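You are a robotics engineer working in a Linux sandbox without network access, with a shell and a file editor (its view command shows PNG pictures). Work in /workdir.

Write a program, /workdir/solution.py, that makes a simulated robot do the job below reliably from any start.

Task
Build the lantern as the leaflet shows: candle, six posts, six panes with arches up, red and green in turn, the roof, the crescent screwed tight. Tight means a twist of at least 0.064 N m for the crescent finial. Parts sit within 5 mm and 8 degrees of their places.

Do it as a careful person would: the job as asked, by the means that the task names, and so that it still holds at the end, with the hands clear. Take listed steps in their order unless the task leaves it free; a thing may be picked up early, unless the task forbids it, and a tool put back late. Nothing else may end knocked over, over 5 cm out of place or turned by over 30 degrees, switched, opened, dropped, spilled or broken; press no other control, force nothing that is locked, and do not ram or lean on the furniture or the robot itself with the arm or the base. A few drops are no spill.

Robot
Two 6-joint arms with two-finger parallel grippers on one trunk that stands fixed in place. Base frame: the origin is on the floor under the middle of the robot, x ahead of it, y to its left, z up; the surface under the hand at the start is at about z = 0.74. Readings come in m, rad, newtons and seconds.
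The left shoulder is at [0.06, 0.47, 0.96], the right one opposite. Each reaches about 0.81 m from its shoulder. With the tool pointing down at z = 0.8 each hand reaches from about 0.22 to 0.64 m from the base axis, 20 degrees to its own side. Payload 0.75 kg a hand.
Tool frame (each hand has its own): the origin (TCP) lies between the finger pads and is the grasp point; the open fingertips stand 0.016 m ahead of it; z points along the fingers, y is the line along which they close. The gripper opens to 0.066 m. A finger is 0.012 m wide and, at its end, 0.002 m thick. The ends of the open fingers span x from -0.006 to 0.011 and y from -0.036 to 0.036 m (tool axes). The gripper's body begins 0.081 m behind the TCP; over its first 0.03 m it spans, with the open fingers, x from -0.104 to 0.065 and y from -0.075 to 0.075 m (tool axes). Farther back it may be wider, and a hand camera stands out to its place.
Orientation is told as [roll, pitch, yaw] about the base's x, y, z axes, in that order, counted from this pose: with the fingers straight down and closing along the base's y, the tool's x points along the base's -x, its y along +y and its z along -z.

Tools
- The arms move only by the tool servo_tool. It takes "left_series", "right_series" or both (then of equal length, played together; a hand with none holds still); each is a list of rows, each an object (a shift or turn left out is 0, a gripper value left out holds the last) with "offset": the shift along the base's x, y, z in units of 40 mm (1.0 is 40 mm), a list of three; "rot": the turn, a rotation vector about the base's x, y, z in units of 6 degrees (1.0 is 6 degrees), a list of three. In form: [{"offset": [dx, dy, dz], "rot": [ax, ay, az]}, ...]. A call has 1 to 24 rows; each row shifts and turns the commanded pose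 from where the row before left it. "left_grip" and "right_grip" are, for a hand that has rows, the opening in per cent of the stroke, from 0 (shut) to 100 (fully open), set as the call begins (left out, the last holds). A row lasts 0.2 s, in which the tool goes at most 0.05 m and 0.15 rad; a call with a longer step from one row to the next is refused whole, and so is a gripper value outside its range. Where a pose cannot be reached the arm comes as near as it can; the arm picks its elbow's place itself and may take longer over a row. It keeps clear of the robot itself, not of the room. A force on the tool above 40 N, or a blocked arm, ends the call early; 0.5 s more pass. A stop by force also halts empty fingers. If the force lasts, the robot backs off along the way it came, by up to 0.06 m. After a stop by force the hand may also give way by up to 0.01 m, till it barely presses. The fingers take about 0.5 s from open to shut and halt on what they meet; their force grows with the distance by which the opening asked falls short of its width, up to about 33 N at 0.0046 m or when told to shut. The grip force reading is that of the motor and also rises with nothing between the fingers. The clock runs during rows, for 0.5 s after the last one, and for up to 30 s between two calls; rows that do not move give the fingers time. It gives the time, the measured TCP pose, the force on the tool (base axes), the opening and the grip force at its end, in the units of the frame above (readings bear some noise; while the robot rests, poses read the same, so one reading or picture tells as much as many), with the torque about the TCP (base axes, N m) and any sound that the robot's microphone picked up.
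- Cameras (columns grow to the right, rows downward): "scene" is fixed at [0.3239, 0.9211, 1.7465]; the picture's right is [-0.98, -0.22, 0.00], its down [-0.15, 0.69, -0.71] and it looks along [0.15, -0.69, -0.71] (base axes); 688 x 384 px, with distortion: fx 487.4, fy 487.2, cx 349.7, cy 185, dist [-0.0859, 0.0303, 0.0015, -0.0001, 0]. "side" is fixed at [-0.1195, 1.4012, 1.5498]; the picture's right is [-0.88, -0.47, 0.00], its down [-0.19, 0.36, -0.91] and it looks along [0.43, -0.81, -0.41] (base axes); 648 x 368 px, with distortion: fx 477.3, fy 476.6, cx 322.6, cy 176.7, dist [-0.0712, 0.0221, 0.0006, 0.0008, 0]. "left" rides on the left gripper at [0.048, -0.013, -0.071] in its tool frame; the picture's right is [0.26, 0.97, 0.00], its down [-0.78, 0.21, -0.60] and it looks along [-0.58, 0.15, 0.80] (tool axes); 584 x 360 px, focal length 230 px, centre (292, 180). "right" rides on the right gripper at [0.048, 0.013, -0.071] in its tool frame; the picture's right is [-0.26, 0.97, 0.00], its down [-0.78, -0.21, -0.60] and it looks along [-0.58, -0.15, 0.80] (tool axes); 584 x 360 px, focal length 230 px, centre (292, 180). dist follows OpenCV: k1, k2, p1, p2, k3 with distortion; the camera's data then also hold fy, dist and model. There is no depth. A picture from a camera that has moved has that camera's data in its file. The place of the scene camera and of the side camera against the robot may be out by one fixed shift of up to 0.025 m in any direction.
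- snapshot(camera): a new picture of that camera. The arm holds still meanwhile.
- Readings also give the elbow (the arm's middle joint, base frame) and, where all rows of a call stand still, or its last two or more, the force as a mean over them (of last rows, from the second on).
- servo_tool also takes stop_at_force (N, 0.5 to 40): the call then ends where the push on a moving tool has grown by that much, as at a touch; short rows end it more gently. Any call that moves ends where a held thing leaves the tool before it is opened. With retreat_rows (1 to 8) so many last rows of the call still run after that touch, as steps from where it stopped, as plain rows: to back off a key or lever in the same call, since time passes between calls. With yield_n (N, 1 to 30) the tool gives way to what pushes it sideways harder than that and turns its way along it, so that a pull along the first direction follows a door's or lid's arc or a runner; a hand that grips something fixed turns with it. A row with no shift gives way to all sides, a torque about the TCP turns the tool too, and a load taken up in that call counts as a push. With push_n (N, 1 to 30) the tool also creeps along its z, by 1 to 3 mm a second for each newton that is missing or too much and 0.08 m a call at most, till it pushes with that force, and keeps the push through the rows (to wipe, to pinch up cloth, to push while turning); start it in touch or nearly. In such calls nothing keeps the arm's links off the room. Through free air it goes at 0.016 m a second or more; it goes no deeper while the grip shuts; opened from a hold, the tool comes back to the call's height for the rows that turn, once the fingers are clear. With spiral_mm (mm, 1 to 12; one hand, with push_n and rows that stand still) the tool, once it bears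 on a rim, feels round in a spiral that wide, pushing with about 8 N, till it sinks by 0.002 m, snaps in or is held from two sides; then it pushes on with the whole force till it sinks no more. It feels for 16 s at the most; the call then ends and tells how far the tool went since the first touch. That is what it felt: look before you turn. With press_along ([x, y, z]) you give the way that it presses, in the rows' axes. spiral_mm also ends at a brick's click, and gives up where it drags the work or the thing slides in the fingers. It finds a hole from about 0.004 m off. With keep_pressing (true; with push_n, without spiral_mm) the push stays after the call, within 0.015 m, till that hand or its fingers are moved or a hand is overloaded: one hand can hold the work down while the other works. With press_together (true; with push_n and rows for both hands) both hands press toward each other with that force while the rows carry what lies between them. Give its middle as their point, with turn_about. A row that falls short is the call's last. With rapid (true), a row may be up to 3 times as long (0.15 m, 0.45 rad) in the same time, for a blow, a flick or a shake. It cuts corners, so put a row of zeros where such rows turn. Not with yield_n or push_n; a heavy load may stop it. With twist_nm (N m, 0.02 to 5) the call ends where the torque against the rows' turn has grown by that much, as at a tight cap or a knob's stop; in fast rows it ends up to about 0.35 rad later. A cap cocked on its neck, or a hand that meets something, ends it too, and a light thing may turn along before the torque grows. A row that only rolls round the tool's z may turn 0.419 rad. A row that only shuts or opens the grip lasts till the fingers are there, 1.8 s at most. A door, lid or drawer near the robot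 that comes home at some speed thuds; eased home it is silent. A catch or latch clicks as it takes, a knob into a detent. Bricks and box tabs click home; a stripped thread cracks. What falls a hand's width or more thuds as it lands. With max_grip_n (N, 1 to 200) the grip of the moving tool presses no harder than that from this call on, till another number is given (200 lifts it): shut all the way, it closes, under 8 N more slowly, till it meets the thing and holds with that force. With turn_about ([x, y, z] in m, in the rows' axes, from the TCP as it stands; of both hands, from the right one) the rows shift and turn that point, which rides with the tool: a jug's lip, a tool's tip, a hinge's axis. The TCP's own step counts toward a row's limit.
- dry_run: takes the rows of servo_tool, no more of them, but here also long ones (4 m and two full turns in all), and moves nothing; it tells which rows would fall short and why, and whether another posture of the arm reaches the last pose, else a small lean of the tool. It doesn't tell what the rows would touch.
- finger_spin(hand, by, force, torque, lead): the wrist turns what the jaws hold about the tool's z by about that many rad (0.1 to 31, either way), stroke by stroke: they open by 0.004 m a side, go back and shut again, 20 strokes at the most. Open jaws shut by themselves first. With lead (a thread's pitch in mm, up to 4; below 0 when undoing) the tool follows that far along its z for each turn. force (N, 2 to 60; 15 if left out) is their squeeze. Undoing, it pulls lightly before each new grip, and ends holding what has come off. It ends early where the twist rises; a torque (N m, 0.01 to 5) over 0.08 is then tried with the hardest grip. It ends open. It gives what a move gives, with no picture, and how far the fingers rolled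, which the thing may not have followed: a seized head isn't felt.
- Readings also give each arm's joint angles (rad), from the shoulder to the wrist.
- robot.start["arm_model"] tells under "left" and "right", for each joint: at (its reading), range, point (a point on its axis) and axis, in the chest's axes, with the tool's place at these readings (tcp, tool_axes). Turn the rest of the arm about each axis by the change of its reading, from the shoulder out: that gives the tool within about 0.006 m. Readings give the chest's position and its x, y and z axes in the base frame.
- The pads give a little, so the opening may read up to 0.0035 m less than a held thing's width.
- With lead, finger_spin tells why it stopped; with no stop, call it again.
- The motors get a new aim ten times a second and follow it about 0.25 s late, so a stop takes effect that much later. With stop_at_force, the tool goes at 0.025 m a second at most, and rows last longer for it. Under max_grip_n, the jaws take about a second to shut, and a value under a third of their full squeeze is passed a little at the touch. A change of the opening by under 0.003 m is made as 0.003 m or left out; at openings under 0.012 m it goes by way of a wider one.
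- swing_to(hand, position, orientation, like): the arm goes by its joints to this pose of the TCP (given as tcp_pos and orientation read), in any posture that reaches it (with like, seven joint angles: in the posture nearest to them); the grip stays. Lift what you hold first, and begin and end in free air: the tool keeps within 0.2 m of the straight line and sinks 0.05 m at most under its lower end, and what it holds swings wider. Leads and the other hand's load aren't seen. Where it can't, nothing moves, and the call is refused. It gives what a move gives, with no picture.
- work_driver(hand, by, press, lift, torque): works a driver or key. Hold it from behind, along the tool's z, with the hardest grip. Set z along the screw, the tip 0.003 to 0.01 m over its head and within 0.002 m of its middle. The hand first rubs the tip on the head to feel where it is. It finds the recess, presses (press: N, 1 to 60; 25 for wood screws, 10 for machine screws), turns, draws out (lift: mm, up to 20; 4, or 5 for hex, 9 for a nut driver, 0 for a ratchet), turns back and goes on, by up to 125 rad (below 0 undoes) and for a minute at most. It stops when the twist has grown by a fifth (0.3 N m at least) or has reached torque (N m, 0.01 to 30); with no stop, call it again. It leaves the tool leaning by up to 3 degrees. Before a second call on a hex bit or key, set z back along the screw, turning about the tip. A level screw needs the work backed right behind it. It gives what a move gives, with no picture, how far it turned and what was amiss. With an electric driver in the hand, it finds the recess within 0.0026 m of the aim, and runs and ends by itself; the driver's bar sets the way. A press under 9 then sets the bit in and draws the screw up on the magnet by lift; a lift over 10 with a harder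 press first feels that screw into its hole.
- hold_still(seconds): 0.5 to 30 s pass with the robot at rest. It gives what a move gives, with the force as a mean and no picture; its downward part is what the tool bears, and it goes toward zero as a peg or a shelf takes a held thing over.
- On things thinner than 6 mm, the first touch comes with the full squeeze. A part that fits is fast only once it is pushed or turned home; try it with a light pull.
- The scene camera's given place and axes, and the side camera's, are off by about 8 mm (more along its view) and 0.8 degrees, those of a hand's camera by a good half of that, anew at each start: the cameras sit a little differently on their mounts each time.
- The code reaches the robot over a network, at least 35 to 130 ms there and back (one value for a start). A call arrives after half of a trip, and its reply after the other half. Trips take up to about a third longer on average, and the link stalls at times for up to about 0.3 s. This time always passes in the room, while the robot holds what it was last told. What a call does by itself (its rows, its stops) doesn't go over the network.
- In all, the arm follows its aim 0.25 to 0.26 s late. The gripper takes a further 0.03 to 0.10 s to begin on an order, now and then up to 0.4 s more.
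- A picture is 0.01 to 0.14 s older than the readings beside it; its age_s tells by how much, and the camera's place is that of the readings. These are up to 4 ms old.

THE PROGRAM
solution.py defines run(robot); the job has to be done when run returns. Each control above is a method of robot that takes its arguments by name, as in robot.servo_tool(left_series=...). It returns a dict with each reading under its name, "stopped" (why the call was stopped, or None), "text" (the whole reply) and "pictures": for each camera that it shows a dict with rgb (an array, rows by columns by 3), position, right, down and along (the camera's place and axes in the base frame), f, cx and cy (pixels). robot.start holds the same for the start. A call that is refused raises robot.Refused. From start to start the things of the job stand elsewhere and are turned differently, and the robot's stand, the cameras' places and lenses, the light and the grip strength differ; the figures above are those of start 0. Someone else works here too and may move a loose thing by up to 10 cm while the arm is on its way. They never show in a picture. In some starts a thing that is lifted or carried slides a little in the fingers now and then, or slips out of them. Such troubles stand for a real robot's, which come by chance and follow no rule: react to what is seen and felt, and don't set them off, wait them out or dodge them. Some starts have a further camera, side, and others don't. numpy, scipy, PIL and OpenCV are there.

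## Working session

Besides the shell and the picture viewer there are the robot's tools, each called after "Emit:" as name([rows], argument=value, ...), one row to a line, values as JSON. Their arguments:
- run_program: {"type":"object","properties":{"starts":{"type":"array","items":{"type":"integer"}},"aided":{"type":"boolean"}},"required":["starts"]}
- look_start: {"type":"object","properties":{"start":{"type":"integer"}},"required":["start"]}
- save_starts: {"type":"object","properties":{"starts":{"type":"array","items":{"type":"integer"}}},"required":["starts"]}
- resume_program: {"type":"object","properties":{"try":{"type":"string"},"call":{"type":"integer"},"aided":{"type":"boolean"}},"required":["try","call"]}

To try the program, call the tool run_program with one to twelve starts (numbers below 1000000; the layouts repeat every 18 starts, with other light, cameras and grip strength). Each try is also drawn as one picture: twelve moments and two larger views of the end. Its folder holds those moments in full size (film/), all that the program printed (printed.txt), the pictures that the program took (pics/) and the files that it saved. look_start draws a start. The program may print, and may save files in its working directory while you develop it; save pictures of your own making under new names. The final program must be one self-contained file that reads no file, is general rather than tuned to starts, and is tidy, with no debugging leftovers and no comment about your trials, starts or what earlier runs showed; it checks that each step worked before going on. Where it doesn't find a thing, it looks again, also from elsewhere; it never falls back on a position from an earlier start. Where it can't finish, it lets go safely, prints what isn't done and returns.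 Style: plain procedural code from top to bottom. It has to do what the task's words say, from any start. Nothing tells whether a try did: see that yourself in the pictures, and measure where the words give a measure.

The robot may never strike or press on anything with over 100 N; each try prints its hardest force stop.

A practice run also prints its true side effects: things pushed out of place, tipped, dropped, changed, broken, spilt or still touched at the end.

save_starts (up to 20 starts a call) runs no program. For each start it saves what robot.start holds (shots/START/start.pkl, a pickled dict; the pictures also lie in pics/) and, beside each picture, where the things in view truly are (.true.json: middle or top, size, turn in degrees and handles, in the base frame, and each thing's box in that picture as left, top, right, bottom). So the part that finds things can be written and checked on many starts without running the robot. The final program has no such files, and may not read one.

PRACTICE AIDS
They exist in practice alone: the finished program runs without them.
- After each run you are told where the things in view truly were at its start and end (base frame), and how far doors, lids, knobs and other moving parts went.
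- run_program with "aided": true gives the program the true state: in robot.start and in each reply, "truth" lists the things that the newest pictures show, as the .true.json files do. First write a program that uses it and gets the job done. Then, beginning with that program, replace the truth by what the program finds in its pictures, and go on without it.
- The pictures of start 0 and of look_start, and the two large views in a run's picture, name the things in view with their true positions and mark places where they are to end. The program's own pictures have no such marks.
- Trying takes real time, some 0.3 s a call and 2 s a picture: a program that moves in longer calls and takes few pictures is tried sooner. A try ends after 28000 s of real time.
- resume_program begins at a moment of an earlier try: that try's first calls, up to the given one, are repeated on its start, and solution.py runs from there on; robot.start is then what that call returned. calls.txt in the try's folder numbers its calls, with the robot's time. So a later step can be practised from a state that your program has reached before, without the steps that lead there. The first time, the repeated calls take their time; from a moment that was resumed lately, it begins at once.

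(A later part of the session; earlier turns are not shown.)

```bash
cd /workdir; ls; wc -l src/* dev/*; cat dev/build.py; cat src/10_geometry.py src/20_shapes.py
```

```text
dev
pics
runs
shots
solution.py
src
start0
tmp
    126 src/10_geometry.py
    291 src/20_shapes.py
    171 src/30_belief.py
    206 src/40_vision.py
    149 src/50_motion.py
    129 src/55_paths.py
     70 src/60_views.py
    211 src/62_search.py
    119 src/65_grips.py
    111 src/70_handling.py
      1 src/80_steps.py
      0 dev/__pycache__
      4 dev/build.py
     19 dev/e1.py
     16 dev/e10.py
     13 dev/e11.py
     16 dev/e2.py
     17 dev/e3.py
     21 dev/e4.py
      9 dev/e5.py
     15 dev/e6.py
     22 dev/e7.py
     20 dev/e8.py
     17 dev/e9.py
     53 dev/ex.py
     73 dev/exh.py
     72 dev/hooks.py
     26 dev/kin.py
      1 dev/lenses.pkl
     34 dev/lib.py
     16 dev/plot.py
     38 dev/replay.py
      5 dev/setd.py
     39 dev/shape.py
     30 dev/shapefit.py
     14 dev/sheet.py
     14 dev/show.py
      9 dev/t1.py
     19 dev/t10.py
      7 dev/t11.py
     18 dev/t12.py
     10 dev/t13.py
     12 dev/t14.py
     18 dev/t15.py
     11 dev/t16.py
     22 dev/t17.py
      4 dev/t18.py
      4 dev/t19.py
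     16 dev/t2.py
      9 dev/t20.py
     20 dev/t21.py
      8 dev/t22.py
      4 dev/t23.py
      5 dev/t24.py
     12 dev/t25.py
     20 dev/t26.py
      5 dev/t3.py
     13 dev/t4.py
     28 dev/t5.py
      6 dev/t6.py
     14 dev/t7.py
     16 dev/t8.py
      1 dev/tail.py
    211 dev/vis.py
      5 dev/zoom.py
   2715 total
import sys,glob
s=''.join(open(f).read() for f in sorted(glob.glob('/workdir/src/[0-9]*.py'))).rstrip()+'\n'
for f in sys.argv[1:]: s+='\n\n'+open('/workdir/dev/'+f+'.py').read()
compile(s,'solution.py','exec'); open('/workdir/solution.py','w').write(s)
"""Builds the lantern: candle, six posts, six panes, the roof and the crescent.

The hand cameras fit edge models of the parts to their pictures. One Kalman filter takes these
fits and keeps the poses of all parts together with the errors of the arms' own readings.
Every step is planned from that belief, looked at before it is done and checked afterwards.
Lengths are in metres and angles in radians; a pose is a 4 x 4 matrix.
"""
from functools import lru_cache
from itertools import islice
from types import SimpleNamespace

import cv2
import numpy as np
from scipy.spatial.transform import Rotation

# ---------------------------------------------------------------- poses

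X, Y, Z = np.eye(3)


def turn(vector):
    return cv2.Rodrigues(np.asarray(vector, float))[0]


def turn_vector(matrix):
    return Rotation.from_matrix(matrix).as_rotvec()


def pose(place=(0, 0, 0), axes=np.eye(3)):
    result = np.eye(4)
    result[:3, 3] = place
    result[:3, :3] = axes
    return result


def shift(x=0.0, y=0.0, z=0.0):
    return pose((x, y, z))


def spin(axis, angle):
    return pose(axes=turn(axis * angle))


def inverse(frame):
    return pose(-frame[:3, :3].T @ frame[:3, 3], frame[:3, :3].T)


def apply(frame, points):
    return points @ frame[:3, :3].T + frame[:3, 3]


def from_step(step):
    """The pose of a step: three shifts and a rotation vector."""
    return pose(step[:3], turn(step[3:]))


def to_step(frame):
    return np.r_[frame[:3, 3], turn_vector(frame[:3, :3])]


def adjoint(frame):
    """Turns small steps in the frame's own axes into steps in its parent's axes."""
    result = np.zeros((6, 6))
    result[:3, :3] = result[3:, 3:] = frame[:3, :3]
    result[:3, 3:] = np.cross(frame[:3, 3], frame[:3, :3].T).T
    return result


def length(vectors):
    return np.linalg.norm(vectors, axis=-1)


def unit(vectors):
    return vectors / np.maximum(length(vectors), 1e-12)[..., None]


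def heading(vector):
    return np.arctan2(vector[1], vector[0])


def wrap(angle, period=2 * np.pi):
    return (angle + period / 2) % period - period / 2


# ---------------------------------------------------------------- arm kinematics

HANDS = ("left", "right")
SIDE = {"left": 1, "right": -1}
OTHER = {"left": "right", "right": "left"}
SHOULDER = {hand: np.array([0.06, 0.47 * SIDE[hand], 0.96]) for hand in HANDS}
LINKS = np.array([[0, 0, 0], [0, 0, 0], [0.06, 0, 0.3], [0, 0, 0.2], [0, 0, 0.1], [0, 0, 0]])
JOINT_AXES = np.array([Z, Y, Y, Z, Y, Z])
UPPER_ARM, FOREARM, WRIST_TO_TCP = np.hypot(0.06, 0.3), 0.3, 0.1997


def arm_chain(hand, joints):
    """The tool's pose, and a point on each joint's axis with that axis."""
    place, axes, points, directions = SHOULDER[hand], np.eye(3), [], []
    for link, axis, angle in zip(LINKS, JOINT_AXES, joints):
        place = place + axes @ link
        points.append(place)
        directions.append(axes @ axis)
        axes = axes @ turn(axis * angle)
    return pose(place + WRIST_TO_TCP * axes[:, 2], axes), np.array(points), np.array(directions)


def arm_joints(hand, tool):
    """The joint angles for a tool pose, elbow up; out of reach, those of the stretched arm."""
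    wrist = tool[:3, 3] - WRIST_TO_TCP * tool[:3, 2] - SHOULDER[hand]
    crank = np.arctan2(0.06, 0.3)
    bend = np.arccos(np.clip((wrist @ wrist - UPPER_ARM ** 2 - FOREARM ** 2) / (2 * UPPER_ARM * FOREARM), -1, 1))
    shoulder = (np.arctan2(length(wrist[:2]), wrist[2]) - crank
                - np.arctan2(FOREARM * np.sin(bend), UPPER_ARM + FOREARM * np.cos(bend)))
    rest = (turn(Z * heading(wrist)) @ turn(Y * (shoulder + bend + crank))).T @ tool[:3, :3]
    return np.array([heading(wrist), shoulder, bend + crank, heading(rest[:, 2]),
                     np.arccos(np.clip(rest[2, 2], -1, 1)), np.arctan2(rest[2, 1], -rest[2, 0])])


def camera_mount(hand):
    """The hand camera as drawn, in the tool's frame."""
    side = SIDE[hand]
    along = unit(np.array([-0.5769, 0.1528 * side, 0.8024]))
    down = unit(np.cross(along, [0.256 * side, 0.9666, 0]))
    return pose((0.048, -0.0127 * side, -0.071), np.c_[np.cross(down, along), down, along])


# ---------------------------------------------------------------- shapes of the things
# A shape has edge points to match, round walls whose outline depends on the viewpoint,
# and convex solids that hide what lies behind them.

POST_RADIUS, POST_LENGTH = 0.006, 0.115
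PANE_WIDTH, PANE_THICKNESS, PANE_HEIGHT = 0.047, 0.003, 0.112
SOCKET_CIRCLE, BASE_FLOOR, SOCKET_TOP, SLOT_TOP = 0.068, 0.012, 0.0316, 0.0255
SLOT_CIRCLE = SOCKET_CIRCLE * np.cos(np.pi / 6)
RACK_FLOOR = 0.008
D = dict(b0=.094, b1=.0045, b2=.089, b3=.0075, ro=.0096, ri=.006, zi=.031, g=.0016, t=.003, L=.023, r1=.020, r2=.0222, hr=.0172,
         R0=.0845, H0=0.0164, R1=0.070, R2=0.064, H2=0.0323, R3=0.046, H3=0.0485, R4=0.016, H4=0.0605, Rk=0.0126, Hk=0.078, Rs=0.003, Hs=0.088,
         cr=.0187, ch=.05, ci=.0146, fr=.003, pb=.0037, pr=.006, pt=.003, pw=.047,
         ax=.05, ay=.08, cu=.010, cz=.026, cq=.007, kx=.0947, ky=.075, kl=.025, kw=.004, kz=.024,
         n0=.0128, n1=.013, n5=.0117, n3=.019, n4=.0034, mr=.0171, mz=.0393, mi=.0127, mo=.0058, mx=0, mt=.0015, nh=.003)

# What a thing's colour adds to the background's, as a direction in red, green and blue.
CONTRAST = {"brass": (0.6, 0.4, -1.0), "white": (0.8, 0.4, -0.2), "wax": (0, 0, 0), "black": (-0.5, -0.5, -0.5),
            "red": (0.5, -0.4, -0.7), "green": (-0.3, 0.3, -0.8)}
DARKER = (-1.0, -1.0, -1.0)


def new_shape(colour):
    return SimpleNamespace(colour=colour, edges=[], rounds=[], solids=[])


def corners(radius, z, count=6, centre=(0, 0)):
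    angles = np.arange(count) * 2 * np.pi / count
    return np.c_[centre[0] + radius * np.cos(angles), centre[1] + radius * np.sin(angles), np.full(count, z)]


def rectangle(x0, x1, y0, y1, z):
    return np.array([[x0, y0, z], [x1, y0, z], [x1, y1, z], [x0, y1, z]])


def add_points(shape, points, along, contrast=(0, 0, 0), normal=Z):
    """Adds edge points; contrast is the change of colour toward their left, seen from the normal's side."""
    along = np.broadcast_to(along, points.shape)
    shape.edges.append(np.c_[points, along, np.cross(normal, along), np.broadcast_to(contrast, points.shape)])


def add_edge(shape, start, end, spacing=0.005, **look):
    count = max(1, round(length(end - start) / spacing))
    add_points(shape, start + np.outer((np.arange(count) + 0.5) / count, end - start), unit(end - start), **look)


def add_outline(shape, outline, spacing=0.005, **look):
    for start, end in zip(outline, np.roll(outline, -1, axis=0)):
        add_edge(shape, start, end, spacing, **look)


def add_circle(shape, radius, z, count=20, centre=(0, 0), **look):
    add_points(shape, corners(radius, z, count, centre), np.cross(Z, corners(1, 0, count)), **look)


def add_solid(shape, lower, upper):
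    """Adds the convex solid between two outlines that run anticlockwise as seen from the upper one."""
    up = np.cross(lower[1] - lower[0], lower[2] - lower[1])
    normals = unit(np.vstack([np.cross(np.roll(lower, -1, axis=0) - lower, upper - lower), up, -up]))
    planes = np.c_[normals, -(normals * np.vstack([lower, upper[0], lower[0]])).sum(1)]
    shape.solids.append((planes, np.vstack([lower, upper])))


def add_block(shape, lower, upper, spacing=0.005):
    """Adds a solid with all its edges."""
    add_solid(shape, lower, upper)
    add_outline(shape, lower, spacing)
    add_outline(shape, upper, spacing)
    for start, end in zip(lower, upper):
        add_edge(shape, start, end, spacing)


def add_round(shape, radius, z0, z1, centre=(0, 0), top_radius=None, spacing=0.004):
    """Adds an upright cylinder or cone."""
    top_radius = top_radius or radius
    count = max(2, round((z1 - z0) / spacing))
    for part in (np.arange(count) + 0.5) / count:
        shape.rounds.append((*centre, z0 + part * (z1 - z0), radius + part * (top_radius - radius),
                             (top_radius - radius) / (z1 - z0)))
    add_solid(shape, corners(radius, z0, 12, centre), corners(top_radius, z1, 12, centre))


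def finish(shape):
    """Packs a shape into arrays, with a cloud of surface points and a sphere round it all."""
    shape.edges = np.vstack(shape.edges or [np.zeros((0, 12))])
    shape.rounds = np.array(shape.rounds).reshape(-1, 5)
    most = max(len(planes) for planes, _ in shape.solids)
    shape.planes = np.array([np.resize(planes, (most, 4)) for planes, _ in shape.solids], np.float32)
    cloud = []
    for _, ends in shape.solids:
        lower, upper = np.split(ends, 2)
        for start, end in zip(np.vstack([lower, lower, upper]), np.vstack([upper, np.roll(lower, 1, 0), np.roll(upper, 1, 0)])):
            cloud.append(np.linspace(start, end, 1 + int(np.ceil(length(end - start) / 0.006))))
    cloud = np.vstack(cloud)
    shape.cloud = cloud[np.unique(np.round(cloud / 0.003), axis=0, return_index=True)[1]]
    shape.vertices = np.vstack([ends for _, ends in shape.solids])
    shape.centre = (cloud.min(0) + cloud.max(0)) / 2
    shape.radius = length(cloud - shape.centre).max()
    return shape


def socket_pose(index):
    return spin(Z, index * np.pi / 3) @ shift(SOCKET_CIRCLE, 0, BASE_FLOOR)


def slot_pose(index):
    """Where a pane stands in the base: its x runs along the slot, its y across."""
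    return spin(Z, (index + 0.5) * np.pi / 3) @ shift(SLOT_CIRCLE, 0, BASE_FLOOR) @ spin(Z, np.pi / 2)


def base_shape():
    shape = new_shape("brass")
    levels = [corners(*level) for level in ((D['b0'], 0), (D['b0'], D['b1']), (D['b2'], D['b3']), (D['b2'], BASE_FLOOR))]
    for level in levels:
        add_outline(shape, level, 0.007)
    for lower, upper in zip(levels, levels[1:]):
        add_solid(shape, lower, upper)
    for index in range(6):
        centre = socket_pose(index)[:2, 3]
        add_round(shape, D['ro'], BASE_FLOOR, D['zi'], centre, spacing=0.005)
        add_circle(shape, D['ro'], SOCKET_TOP, 16, centre)
        add_circle(shape, D['ri'], D['zi'], 16, centre, contrast=DARKER)
        for wall in (slot_pose(index), slot_pose(index) @ spin(Z, np.pi)):
            lower, upper = (apply(wall, rectangle(-D['L'], D['L'], D['g'], D['g'] + D['t'], z)) for z in (0, SLOT_TOP - BASE_FLOOR))
            add_solid(shape, lower, upper)
            add_edge(shape, upper[1], upper[0], 0.007, contrast=DARKER)
            add_edge(shape, upper[2], upper[3], 0.007)
            add_edge(shape, lower[2], lower[3], 0.007)
    add_solid(shape, corners(D['r2'], BASE_FLOOR, 12), corners(D['r2'], D['hr'], 12))
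    add_circle(shape, D['r1'], D['hr'], 28)
    add_circle(shape, D['r2'], D['hr'], 28)
    return finish(shape)


def post_shape():
    shape = new_shape("brass")
    add_round(shape, D['pr'], 0, POST_LENGTH)
    add_circle(shape, D['pr'] - 0.0003, 0.0003, 16)
    add_circle(shape, D['pr'] - 0.0003, POST_LENGTH - 0.0003, 24)
    return finish(shape)


def star(radius, height):
    return corners(1, 0, 16) * np.tile([radius, 0.56 * radius], 8)[:, None] + Y * height


def pane_shape(colour):
    """The pane's x runs along its width; both faces show two stars under an arch, in gold."""
    shape = new_shape(colour)
    x, y = PANE_WIDTH / 2, PANE_THICKNESS / 2
    add_block(shape, rectangle(-x, x, -y, y, 0), rectangle(-x, x, -y, y, PANE_HEIGHT))
    gold = np.array({"red": (0.0, 1.0, 0.0), "green": (1.0, 0.0, 0.0)}[colour])
    half = np.array([[16.55, 12.1, 0], [16.55, 72, 0], [15.3, 79.9, 0], [10.8, 86.6, 0], [3, 92.1, 0], [0, 98.6, 0]]) / 1000
    arch = np.vstack([half, half[-2::-1] * (-1, 1, 1)])
    frame = np.array([[19.6, 84, 0], [19.6, 108, 0], [-19.6, 108, 0], [-19.6, 84, 0]]) / 1000
    for face in (spin(X, np.pi / 2) @ shift(z=y), spin(Z, np.pi) @ spin(X, np.pi / 2) @ shift(z=y)):
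        for outline, contrast in ((star(0.0108, 0.065), gold), (star(0.0061, 0.0336), gold), (arch, -gold)):
            add_outline(shape, apply(face, outline), contrast=contrast, normal=face[:3, 2])
        for start, end in zip(frame, frame[1:]):
            add_edge(shape, apply(face, start), apply(face, end), contrast=-gold, normal=face[:3, 2])
    return finish(shape)


def candle_shape():
    shape = new_shape("wax")
    add_round(shape, D['cr'], 0, D['ch'])
    add_circle(shape, D['cr'], 0, 32)
    add_circle(shape, D['cr'], D['ch'], 32)
    add_circle(shape, D['ci'], D['ch'], 24)
    add_solid(shape, corners(D['fr'], D['ch']), corners(D['fr'] / 2, 0.066))
    return finish(shape)


def roof_shape():
    shape = new_shape("brass")
    add_block(shape, corners(D['R0'], 0), corners(D['R0'], D['H0']))
    tiers = [corners(*tier) for tier in ((D['R1'], D['H0']), (D['R2'], D['H2']), (D['R3'], D['H3']), (D['R4'], D['H4']))]
    for lower, upper in zip(tiers, tiers[1:]):
        add_solid(shape, lower, upper)
        add_outline(shape, lower)
        for start, end in zip(lower, upper):
            add_edge(shape, start, end)
    add_round(shape, D['Rk'], D['H4'], D['Hk'], spacing=0.002)
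    add_circle(shape, D['Rk'], D['Hk'], 28)
    add_circle(shape, D['Rk'], D['H4'], 20)
    add_round(shape, D['Rs'], D['Hk'], D['Hs'], spacing=0.002)
    add_circle(shape, D['Rs'], D['Hs'], 10)
    return finish(shape)


def finial_shape():
    """The nut's hole is at the origin; the crescent lies in the plane y = 0."""
    shape = new_shape("brass")
    add_round(shape, D['n0'], 0, D['n1'], spacing=0.002)
    add_circle(shape, D['n0'], 0, 32)
    add_circle(shape, D['nh'], 0, 12, contrast=DARKER)
    add_circle(shape, D['n0'], D['n1'], 32)
    add_round(shape, D['n5'], D['n1'], D['n3'], top_radius=D['n4'], spacing=0.002)
    add_round(shape, D['n4'], D['n3'], D['mz'] - D['mr'], spacing=0.002)
    centre, hollow = Z * D['mz'], X * D['mx'] + Z * (D['mz'] + D['mo'])
    apart = length(hollow - centre)
    horn = np.arccos((D['mi'] ** 2 - D['mr'] ** 2 - apart ** 2) / (2 * apart * D['mr'])) - 0.05
    angles = np.arctan2(-D['mx'], D['mo']) + np.linspace(-horn, horn, 13)
    outer = centre + D['mr'] * np.c_[np.sin(angles), 0 * angles, -np.cos(angles)]
    inner = hollow + D['mi'] * unit(outer - hollow)
    for index in range(12):
        piece = np.array([outer[index], outer[index + 1], inner[index + 1], inner[index]])
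        add_solid(shape, piece + Y * D['mt'], piece - Y * D['mt'])
        for face in (piece + Y * D['mt'], piece - Y * D['mt']):
            add_edge(shape, face[0], face[1], 0.003)
            add_edge(shape, face[2], face[3], 0.003)
    return finish(shape)


POST_PLACES = [shift(x, y, RACK_FLOOR) for x in (-0.03, 0.03) for y in (-0.06, 0, 0.06)]
PANE_PLACES = [shift(x, y, RACK_FLOOR) @ spin(Z, np.pi / 2) for y in (-0.0425, 0.0425) for x in (-0.075, 0, 0.075)]


def post_rack_shape():
    shape = new_shape("white")
    add_block(shape, *(rectangle(-D['ax'], D['ax'], -D['ay'], D['ay'], z) for z in (0, RACK_FLOOR)))
    for place in POST_PLACES:
        add_round(shape, D['cu'], RACK_FLOOR, D['cz'], place[:2, 3], spacing=0.01)
        add_circle(shape, D['cu'], D['cz'], 10, place[:2, 3])
    return finish(shape)


def pane_rack_shape():
    shape = new_shape("white")
    add_block(shape, *(rectangle(-D['kx'], D['kx'], -D['ky'], D['ky'], z) for z in (0, RACK_FLOOR)))
    for place in PANE_PLACES:
        lower, upper = (apply(place, rectangle(-D['kl'], D['kl'], -D['kw'], D['kw'], z)) for z in (0, D['kz'] - RACK_FLOOR))
        add_solid(shape, lower, upper)
        add_outline(shape, upper, 0.01)
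    return finish(shape)


def add_box(shape, x0, x1, y0, y1, z0, z1):
    add_solid(shape, rectangle(x0, x1, y0, y1, z0), rectangle(x0, x1, y0, y1, z1))


@lru_cache(maxsize=None)
def fingers_shape(opening):
    """Both fingers in the tool's frame."""
    shape = new_shape("black")
    for side in (1, -1):
        root, tip, knuckle, carriage = (
            ((outline + Y * opening / 2) * (1, side, 1))[::side]
            for outline in (rectangle(-0.0248, 0.0215, 0.0058, 0.031, -0.05), rectangle(-0.0015, 0.0088, 0, 0.0002, 0.0159),
                            rectangle(-0.024, 0.03, 0.005, 0.033, -0.047), rectangle(-0.028, 0.038, 0.002, 0.036, -0.082)))
        add_solid(shape, root, tip)
        add_solid(shape, carriage, knuckle)
        add_edge(shape, tip[0], tip[1], 0.001)
        for start, end in zip(root, tip):
            if start[0] > 0 or abs(start[1]) < opening / 2 + 0.01:
                add_edge(shape, 0.6 * start + 0.4 * end, end, 0.002)
    return finish(shape)


def palm_shape():
    """The gripper behind its fingers: rail, camera, the housing opposite, and wrist."""
    shape = new_shape("black")
    add_box(shape, -0.034, 0.036, -0.076, 0.076, -0.12, -0.081)
    add_box(shape, 0.036, 0.068, -0.026, 0.026, -0.095, -0.066)
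    add_box(shape, -0.118, -0.034, -0.028, 0.028, -0.15, -0.081)
    add_box(shape, -0.036, 0.036, -0.036, 0.036, -0.23, -0.12)
    return finish(shape)


def limb_shape():
    shape = new_shape("black")
    add_box(shape, -0.035, 0.035, -0.035, 0.035, -0.03, 0.33)
    return finish(shape)


def stand_shape():
    """The beam that carries both arms."""
    shape = new_shape("black")
    add_box(shape, 0.05, 0.215, -0.62, 0.62, 0.78, 0.835)
    return finish(shape)


def all_shapes():
    return {"base": base_shape(), "post": post_shape(), "red pane": pane_shape("red"), "green pane": pane_shape("green"),
            "candle": candle_shape(), "roof": roof_shape(), "crescent": finial_shape(),
            "post rack": post_rack_shape(), "pane rack": pane_rack_shape(), "palm": palm_shape(), "limb": limb_shape(),
            "stand": stand_shape()}


SHAPES = all_shapes()

wc: dev/__pycache__: Is a directory
```

```bash
cd /workdir; cat src/30_belief.py src/40_vision.py
```

```text
# ---------------------------------------------------------------- the belief
# Frames form a tree: mat and hands at the root, cameras on the hands, parts on the mat, in a
# hand or on the base. Each has six uncertain numbers; each arm has six joint offsets more.

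FRAMES = {}
ARMS = {}
BELIEF = SimpleNamespace()
WOBBLE = np.array([0.0004] * 3 + [0.0025] * 3)  # what joint offsets leave unexplained of a hand's pose


def spread(along, around):
    return np.r_[np.broadcast_to(along, 3), np.broadcast_to(around, 3)]


def new_slot(sigmas):
    size = len(BELIEF.cov)
    BELIEF.cov = np.pad(BELIEF.cov, (0, 6))
    BELIEF.cov[size:, size:] = np.diag(np.square(sigmas))
    return slice(size, size + 6)


def add_frame(name, parent, local, sigmas, kind=None):
    FRAMES[name] = SimpleNamespace(parent=parent, local=local, slot=new_slot(sigmas), kind=kind)


def reset_belief():
    FRAMES.clear()
    BELIEF.cov = np.zeros((0, 0))
    BELIEF.random = np.random.default_rng(0)
    add_frame("mat", None, shift(0.45, 0, 0.752), spread((0, 0, 0.004), (0.002, 0.002, 0)))
    for hand in HANDS:
        ARMS[hand] = SimpleNamespace(offsets=np.zeros(6), slot=new_slot(np.full(6, 0.035)), joints=None, opening=0.066)
        add_frame(hand + " stand", None, np.eye(4), spread(0.001, 0))
        add_frame(hand, hand + " stand", np.eye(4), WOBBLE)
        add_frame(hand + " camera", hand, camera_mount(hand), spread((0.004, 0.004, 0.008), 0.008))


def locate(name):
    """A frame's pose in the base frame, and how that pose moves with the belief's numbers."""
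    if name is None:
        return np.eye(4), np.zeros((6, len(BELIEF.cov)))
    frame = FRAMES[name]
    world, slopes = locate(frame.parent)
    if name in ARMS:
        tool, points, axes = arm_chain(name, ARMS[name].joints + ARMS[name].offsets)
        slopes[:, ARMS[name].slot] = np.c_[np.cross(points, axes), axes].T
        world = world @ tool
    world = world @ frame.local
    slopes[:, frame.slot] = adjoint(world)
    return world, slopes


def where(name):
    return locate(name)[0]


def relate(name, origin):
    """A frame's pose in another frame, and how it moves, in its own axes, with the belief's numbers."""
    (world, slopes), (origin_world, origin_slopes) = locate(name), locate(origin)
    return inverse(origin_world) @ world, adjoint(inverse(world)) @ (slopes - origin_slopes)


def doubt(name, origin):
    """The covariance of a frame's pose against another frame."""
    slopes = relate(name, origin)[1]
    return slopes @ BELIEF.cov @ slopes.T


def learn(name, origin, weight, pull):
    """Kalman update with a measured step of a frame against another: its weight matrix and weight times step."""
    slopes = relate(name, origin)[1]
    shared = BELIEF.cov @ slopes.T
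    gain = shared @ np.linalg.inv(np.eye(6) + weight @ slopes @ shared)
    change = gain @ pull
    cov = BELIEF.cov - gain @ weight @ shared.T
    BELIEF.cov = (cov + cov.T) / 2 + np.diag(np.square(0.04 * change))  # a large step is not quite linear
    for frame in FRAMES.values():
        frame.local = frame.local @ from_step(change[frame.slot])
    for arm in ARMS.values():
        arm.offsets = arm.offsets + change[arm.slot]


def assume(name, origin, local, sigmas):
    """Takes it as known, to within sigmas, that a frame has this pose in another."""
    weight = np.diag(1 / np.square(sigmas))
    learn(name, origin, weight, weight @ to_step(inverse(relate(name, origin)[0]) @ local))


def loosen(name, sigmas, pivot=np.eye(4)):
    """Allows for a thing having moved by about so much along and round the axes of a pose in its frame."""
    slot, root = FRAMES[name].slot, adjoint(pivot) * sigmas
    BELIEF.cov[slot, slot] += root @ root.T


def slack(name, size):
    """The covariance of a thing having moved by about this size, in the ways that its support allows."""
    frame, shape = FRAMES[name], shape_of(name)
    if frame.parent in HANDS:
        pivot, sigmas = inverse(frame.local), (1, 0.03, 1, 0.3, 15, 0.3)
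    elif frame.parent == "mat":
        pivot = inverse(frame.local) @ pose(apply(frame.local, shape.centre))
        sigmas = (1, 1, 0.05, 0.5, 0.5, 0.6 / shape.radius)
    else:
        pivot, sigmas = np.eye(4), (0.3, 0.3, 0.5, 8, 8, 4)
    root = adjoint(pivot) * sigmas * size
    return root @ root.T


def slacken(name, size):
    slot = FRAMES[name].slot
    BELIEF.cov[slot, slot] += slack(name, size)


def put(name, parent, local, sigmas):
    """Forgets what was known of a frame and gives it a new pose."""
    frame = FRAMES[name]
    frame.parent, frame.local = parent, local
    BELIEF.cov[frame.slot] = BELIEF.cov[:, frame.slot] = 0
    loosen(name, sigmas)


def attach(name, parent):
    """From now on the frame rides with another parent."""
    frame = FRAMES[name]
    frame.local, slopes = relate(name, parent)
    frame.parent = parent
    BELIEF.cov[frame.slot] = slopes @ BELIEF.cov
    BELIEF.cov[:, frame.slot] = BELIEF.cov @ slopes.T


def note_joints(hand, joints):
    """Takes a new reading of an arm; the farther it has moved, the less holds of its last wobble."""
    arm, frame = ARMS[hand], FRAMES[hand]
    if arm.joints is not None:
        kept = np.exp(-np.abs(joints - arm.joints) @ (2.5, 2.5, 1.5, 1, 1, 0.5))
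        frame.local = from_step(kept * to_step(frame.local))
        BELIEF.cov[frame.slot] *= kept
        BELIEF.cov[:, frame.slot] *= kept
        loosen(hand, WOBBLE * np.sqrt(1 - kept ** 2))
    arm.joints = joints


def things():
    """The names of the things whose place is known."""
    return [name for name, frame in FRAMES.items() if frame.kind and any(rides_on(name, root) for root in ("mat", *HANDS))]


def rides_on(name, ancestor):
    parent = FRAMES[name].parent
    return parent is not None and (parent == ancestor or rides_on(parent, ancestor))


def held_by(hand):
    return next((name for name in things() if FRAMES[name].parent == hand), None)


def shape_of(name):
    return fingers_shape(round(ARMS[name].opening, 4)) if name in ARMS else SHAPES[FRAMES[name].kind]


def arm_parts(hand, joints, opening):
    """An arm's shapes with their poses, fingers first, for these readings."""
    tool, points, axes = arm_chain(hand, joints + ARMS[hand].offsets)
    tool = FRAMES[hand + " stand"].local @ tool @ FRAMES[hand].local
    parts = [(fingers_shape(round(opening, 4)), tool), (SHAPES["palm"], tool)]
    for start, end in ((points[2], points[4]), (points[1], points[2])):
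        along = unit(end - start)
        parts.append((SHAPES["limb"], pose(start, np.c_[np.cross(axes[1], along), axes[1], along])))
    return parts


# ---------------------------------------------------------------- fitting shapes to pictures

PICTURE_NOISE = np.array([0.00015] * 3 + [0.0008] * 3)  # of a camera's pose, anew in each picture
GOOD_FIT = 0.5


def new_shot(hand, picture):
    shot = SimpleNamespace(hand=hand, camera=hand + " camera", joints=ARMS[hand].joints, focal=picture["f"], rgb=picture["rgb"],
                           centre=np.array([picture["cx"], picture["cy"]]) - 0.5,
                           size=np.array(picture["rgb"].shape[1::-1]))
    shot.image = cv2.GaussianBlur(np.sqrt(shot.rgb.astype(np.float32) / 255), (0, 0), 0.5)
    return shot


def project(shot, points):
    return shot.focal * points[..., :2] / np.maximum(points[..., 2:], 1e-3) + shot.centre


def in_picture(shot, points, border=4):
    pixels = project(shot, points)
    return (points[..., 2] > 0.02) & ((pixels > border) & (pixels < shot.size - 1 - border)).all(-1)


def hidden(shape, points, eye, margin):
    """Which points lie behind the shape's solids, grown by the margin; all in the shape's frame."""
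    result = np.zeros(len(points), bool)
    rays = unit(points - eye)
    near = length(np.cross(shape.centre - eye, rays)) < shape.radius + 2 * abs(margin)
    if near.any():
        planes = shape.planes.transpose(1, 0, 2)
        at_point = planes[..., :3] @ points[near].T.astype(np.float32) + (planes[..., 3:] - np.float32(margin))
        closing = (planes[..., :3] @ eye + planes[..., 3] - margin).astype(np.float32)[..., None] - at_point
        crossing = -at_point / np.where(closing == 0, np.float32(1e-9), closing)
        enter, leave = np.where(closing < 0, crossing, 0).max(0), np.where(closing >= 0, crossing, 1).min(0)
        result[near] = (np.maximum(enter, 0) < np.minimum(leave, 1)).any(0)
    return result


def edges_from(shape, eye):
    """A shape's edge points together with the outlines of its round walls as seen from the eye."""
    centres, radii, slopes = shape.rounds[:, :3], shape.rounds[:, 3], shape.rounds[:, 4]
    toward = eye - centres
    cosine = (radii + slopes * toward[:, 2]) / np.maximum(length(toward[:, :2]), 1e-6)
    rows = [shape.edges]
    for side in (-1, 1):
        angle = heading(toward.T) + side * np.arccos(np.clip(cosine, -1, 1))
        outward = np.c_[np.cos(angle), np.sin(angle), 0 * angle]
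        outline = np.c_[centres + radii[:, None] * outward, unit(Z + slopes[:, None] * outward), np.zeros((len(angle), 6))]
        rows.append(outline[np.abs(cosine) < 0.95])
    return np.vstack(rows)


def scenery(hand, name):
    """What may hide a thing from a hand's camera, but for that hand: each shape with its pose and a margin."""
    other = OTHER[hand]
    return ([(shape, frame, 0.001) for shape, frame in arm_parts(other, ARMS[other].joints, ARMS[other].opening)]
            + [(shape_of(thing), where(thing), 0.0006) for thing in things() if thing != name])


def obstacles(shot, name):
    """All that may hide a thing in a shot, in the camera's frame."""
    camera = inverse(where(shot.camera))
    fingers = [] if name == shot.hand else [(shape_of(shot.hand), where(shot.hand), 0.0006)]
    return [(shape, camera @ frame, margin) for shape, frame, margin in fingers + scenery(shot.hand, name)]


def unhidden(points, blockers):
    """Which points, given in the camera's frame, no blocker hides."""
    free = np.ones(len(points), bool)
    for shape, frame, margin in blockers:
        back = inverse(frame)
        free[free] = ~hidden(shape, apply(back, points[free]), back[:3, 3], margin)
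    return free


def visible_edges(shot, shape, seen, blockers):
    """The edge points in view with the shape at a pose in the camera's frame, and how each should look."""
    back = inverse(seen)
    eye = back[:3, 3]
    rows = edges_from(shape, eye)
    rays = unit(rows[:, :3] - eye)
    grazing = rows[:, 9:].any(1) & (np.abs((np.cross(rows[:, 3:6], rows[:, 6:9]) * rays).sum(1)) < 0.3)
    rows = rows[in_picture(shot, apply(seen, rows[:, :3])) & (length(np.cross(rows[:, 3:6], rays)) > 0.25) & ~grazing]
    rows = rows[~hidden(shape, rows[:, :3], eye, -0.00025)]
    rows = rows[unhidden(apply(seen, rows[:, :3]), blockers)]
    points, near = rows[:, :3], apply(seen, rows[:, :3])
    pixels = project(shot, near)
    normals = unit(project(shot, apply(seen, points + 1e-4 * rows[:, 3:6])) - pixels)[:, ::-1] * (-1, 1)
    aside = np.c_[normals, 0 * normals[:, 0]] * near[:, 2:] * 1.2 / shot.focal
    ahead, behind = (hidden(shape, apply(back, 3 * (near + side * aside)), eye, 0) for side in (1, -1))
    inward = ahead.astype(int) - behind
    marked = rows[:, 9:].any(1)
    leftward = np.sign(((project(shot, apply(seen, points + 1e-4 * rows[:, 6:9])) - pixels) * normals).sum(1))
    contrast = np.where(marked[:, None], leftward[:, None] * rows[:, 9:], np.outer(inward, CONTRAST[shape.colour]))
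    push = np.c_[normals, -(normals * near[:, :2]).sum(1) / near[:, 2]] * shot.focal / near[:, 2:] @ seen[:3, :3]
    return SimpleNamespace(points=points, pixels=pixels, normals=normals, inward=inward, marked=marked, contrast=contrast,
                           slopes=np.c_[push, np.cross(points, push)])


def sample(image, pixels):
    flat = pixels.reshape(len(pixels), -1, 2).astype(np.float32)
    values = cv2.remap(image, flat[..., 0], flat[..., 1], cv2.INTER_CUBIC, borderMode=cv2.BORDER_REPLICATE)
    return values.reshape(pixels.shape[:-1] + image.shape[2:])


def edge_peaks(shot, edges, reach):
    """For each edge point, the best colour steps within reach pixels across it: their offsets and worth."""
    offsets = np.arange(-reach - 1, reach + 1.01, 0.5)
    across, along = edges.normals[:, None, None], edges.normals[:, None, None, ::-1] * (-1, 1)
    colours = sample(shot.image, edges.pixels[:, None, None] + offsets[:, None, None] * across
                     + np.array([[-1], [0], [1]]) * along).mean(2)
    steps = colours[:, 2:] - colours[:, :-2]
    agreement = (steps[:, 1:-1] @ edges.contrast[:, :, None])[..., 0]
    worth = np.where(edges.contrast.any(1)[:, None], np.clip(0.25 + 25 * agreement, 0.1, 1.5), 0.5)
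    worth = np.where(edges.marked[:, None], np.where(agreement > 0, 1.0, 0.02), worth)
    before, here, after = (length(steps)[:, part] for part in (slice(-2), slice(1, -1), slice(2, None)))
    worth = np.where((here >= before) & (here > after) & (here > 0.02), worth * np.minimum(here / 0.15, 1), 0)
    places = offsets[2:-2] + 0.25 * np.clip((before - after) / np.minimum(before - 2 * here + after, -1e-9), -1, 1)
    best = np.argsort(-worth, axis=1)[:, :8]
    return np.take_along_axis(places, best, 1), np.take_along_axis(worth, best, 1)


def search_step(slopes, places, worth, cov, reach):
    """An annealed random search for the step, of this covariance, that lays the edge points on peaks."""
    root = np.linalg.cholesky(cov + 1e-14 * np.eye(6))
    _, strengths, directions = np.linalg.svd(slopes @ root / np.sqrt(len(slopes)), full_matrices=False)
    effect = (slopes @ root @ directions.T).astype(np.float32)
    grid = np.arange(-reach, reach + 0.01, 0.25, dtype=np.float32)
    rows = np.arange(len(slopes)) * len(grid)
    tries, width = np.zeros((1, len(strengths))), 1.0
    for blur in (4, 3, 2.2, 1.6, 1.2, 0.9, 0.7):
        if blur > reach / 2:
            continue
        near = np.exp(-0.5 * np.square((grid - places[:, :, None].astype(np.float32)) / blur))
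        reward = np.log1p(6 * (worth[:, :, None].astype(np.float32) * near).max(1))
        reward[:, [0, -1]] = 0
        for _ in range(2):
            jumps = BELIEF.random.normal(size=(400, len(strengths))) * width * BELIEF.random.uniform(0.2, 1, (400, 1))
            tries = np.vstack([tries, tries[BELIEF.random.integers(len(tries), size=400)] + jumps])
            cells = np.clip(((tries.astype(np.float32) @ effect.T + reach) * 4 + 0.5).astype(np.int32), 0, len(grid) - 1)
            scores = reward.ravel()[rows + cells].sum(1) - 1.5 * np.square(tries).sum(1)
            tries = tries[np.argsort(-scores)[:30]]
            width = np.minimum(0.7, 0.8 * blur / np.maximum(strengths, 1e-9))
    return root @ directions.T @ tries[0]


def fit_shape(shot, shape, expected, cov, blockers):
    """Fits a shape near its expected pose in the camera's frame; None if too little of it is in view."""
    prior = np.linalg.inv(cov + 1e-12 * np.eye(6))
    seen, reach = expected, None
    while reach != 3:
        edges = visible_edges(shot, shape, seen, blockers)
        slopes = edges.slopes
        if len(slopes) < 12:
            return None
        scatter = np.sqrt(np.mean(((slopes @ cov) * slopes).sum(1)))
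        reach = int(np.clip(2 + 3 * scatter, 5, 24)) if reach is None else 6 if reach > 9 else 3
        places, worth = edge_peaks(shot, edges, reach)
        so_far, step = to_step(inverse(expected) @ seen), np.zeros(6)
        if reach > 3:
            window = np.linalg.inv(prior + slopes.T @ slopes / len(slopes) / (reach / 2) ** 2)
            step = search_step(slopes, places, worth, window, reach)
        for blur in (1, 1, 0.8, 0.7, 0.7, 0.7):
            likely = worth * np.exp(-0.5 * np.square((places - (slopes @ step)[:, None]) / blur))
            gaps = places[np.arange(len(places)), likely.argmax(1)]
            trust = likely.max(1) / (likely.max(1) + 0.1)
            weight = slopes.T @ (trust[:, None] * slopes)
            step = np.linalg.solve(weight + prior, slopes.T @ (trust * gaps) - prior @ so_far)
        seen = seen @ from_step(step)
    return SimpleNamespace(seen=seen, edges=edges, trust=trust, gaps=gaps - slopes @ step, quality=trust.mean(), weight=weight,
                           pull=slopes.T @ (trust * (gaps + slopes @ so_far)), step=so_far + step,
                           surprise=np.sqrt((so_far + step) @ prior @ (so_far + step)))


def fit_floor(name):
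    """The covariance that no fit gets below: a shape is only so true, and a held thing gives in the pads."""
    frame = FRAMES[name]
    give = adjoint(inverse(frame.local)) * (0, 0.0002, 0, 0.006, 0, 0.006) * (frame.parent in HANDS)
    return np.diag(np.square(spread(0.0001, 0.001))) + give @ give.T


def fit_thing(shot, name, moved=0.0):
    """Fits a thing where the belief expects it, allowing for it having moved by about so much."""
    cov = doubt(name, shot.camera) + fit_floor(name) + (slack(name, moved) if moved else 0)
    return fit_shape(shot, shape_of(name), relate(name, shot.camera)[0], cov, obstacles(shot, name))


def accept(shot, name, fit):
    floor = np.linalg.inv(np.eye(6) + fit.weight @ fit_floor(name))
    learn(name, shot.camera, floor @ fit.weight, floor @ fit.pull)


def merit(fit):
    """A fit's quality, less something for resting on few points or lying far from what was expected."""
    return 0.0 if fit is None else fit.quality - 2 / len(fit.trust) - 0.02 * max(0, fit.surprise - 3) ** 2


def see(shot, name):
    """Corrects the belief by a shot, if the thing shows in it at or near its expected place."""
    fits = [(fit_thing(shot, name, moved), moved) for moved in (0, 0.004)]
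    fit, moved = max(fits, key=lambda option: merit(option[0]) - 20 * option[1])
    if merit(fit) < GOOD_FIT:
        return False
    slacken(name, moved)
    accept(shot, name, fit)
    return True
```

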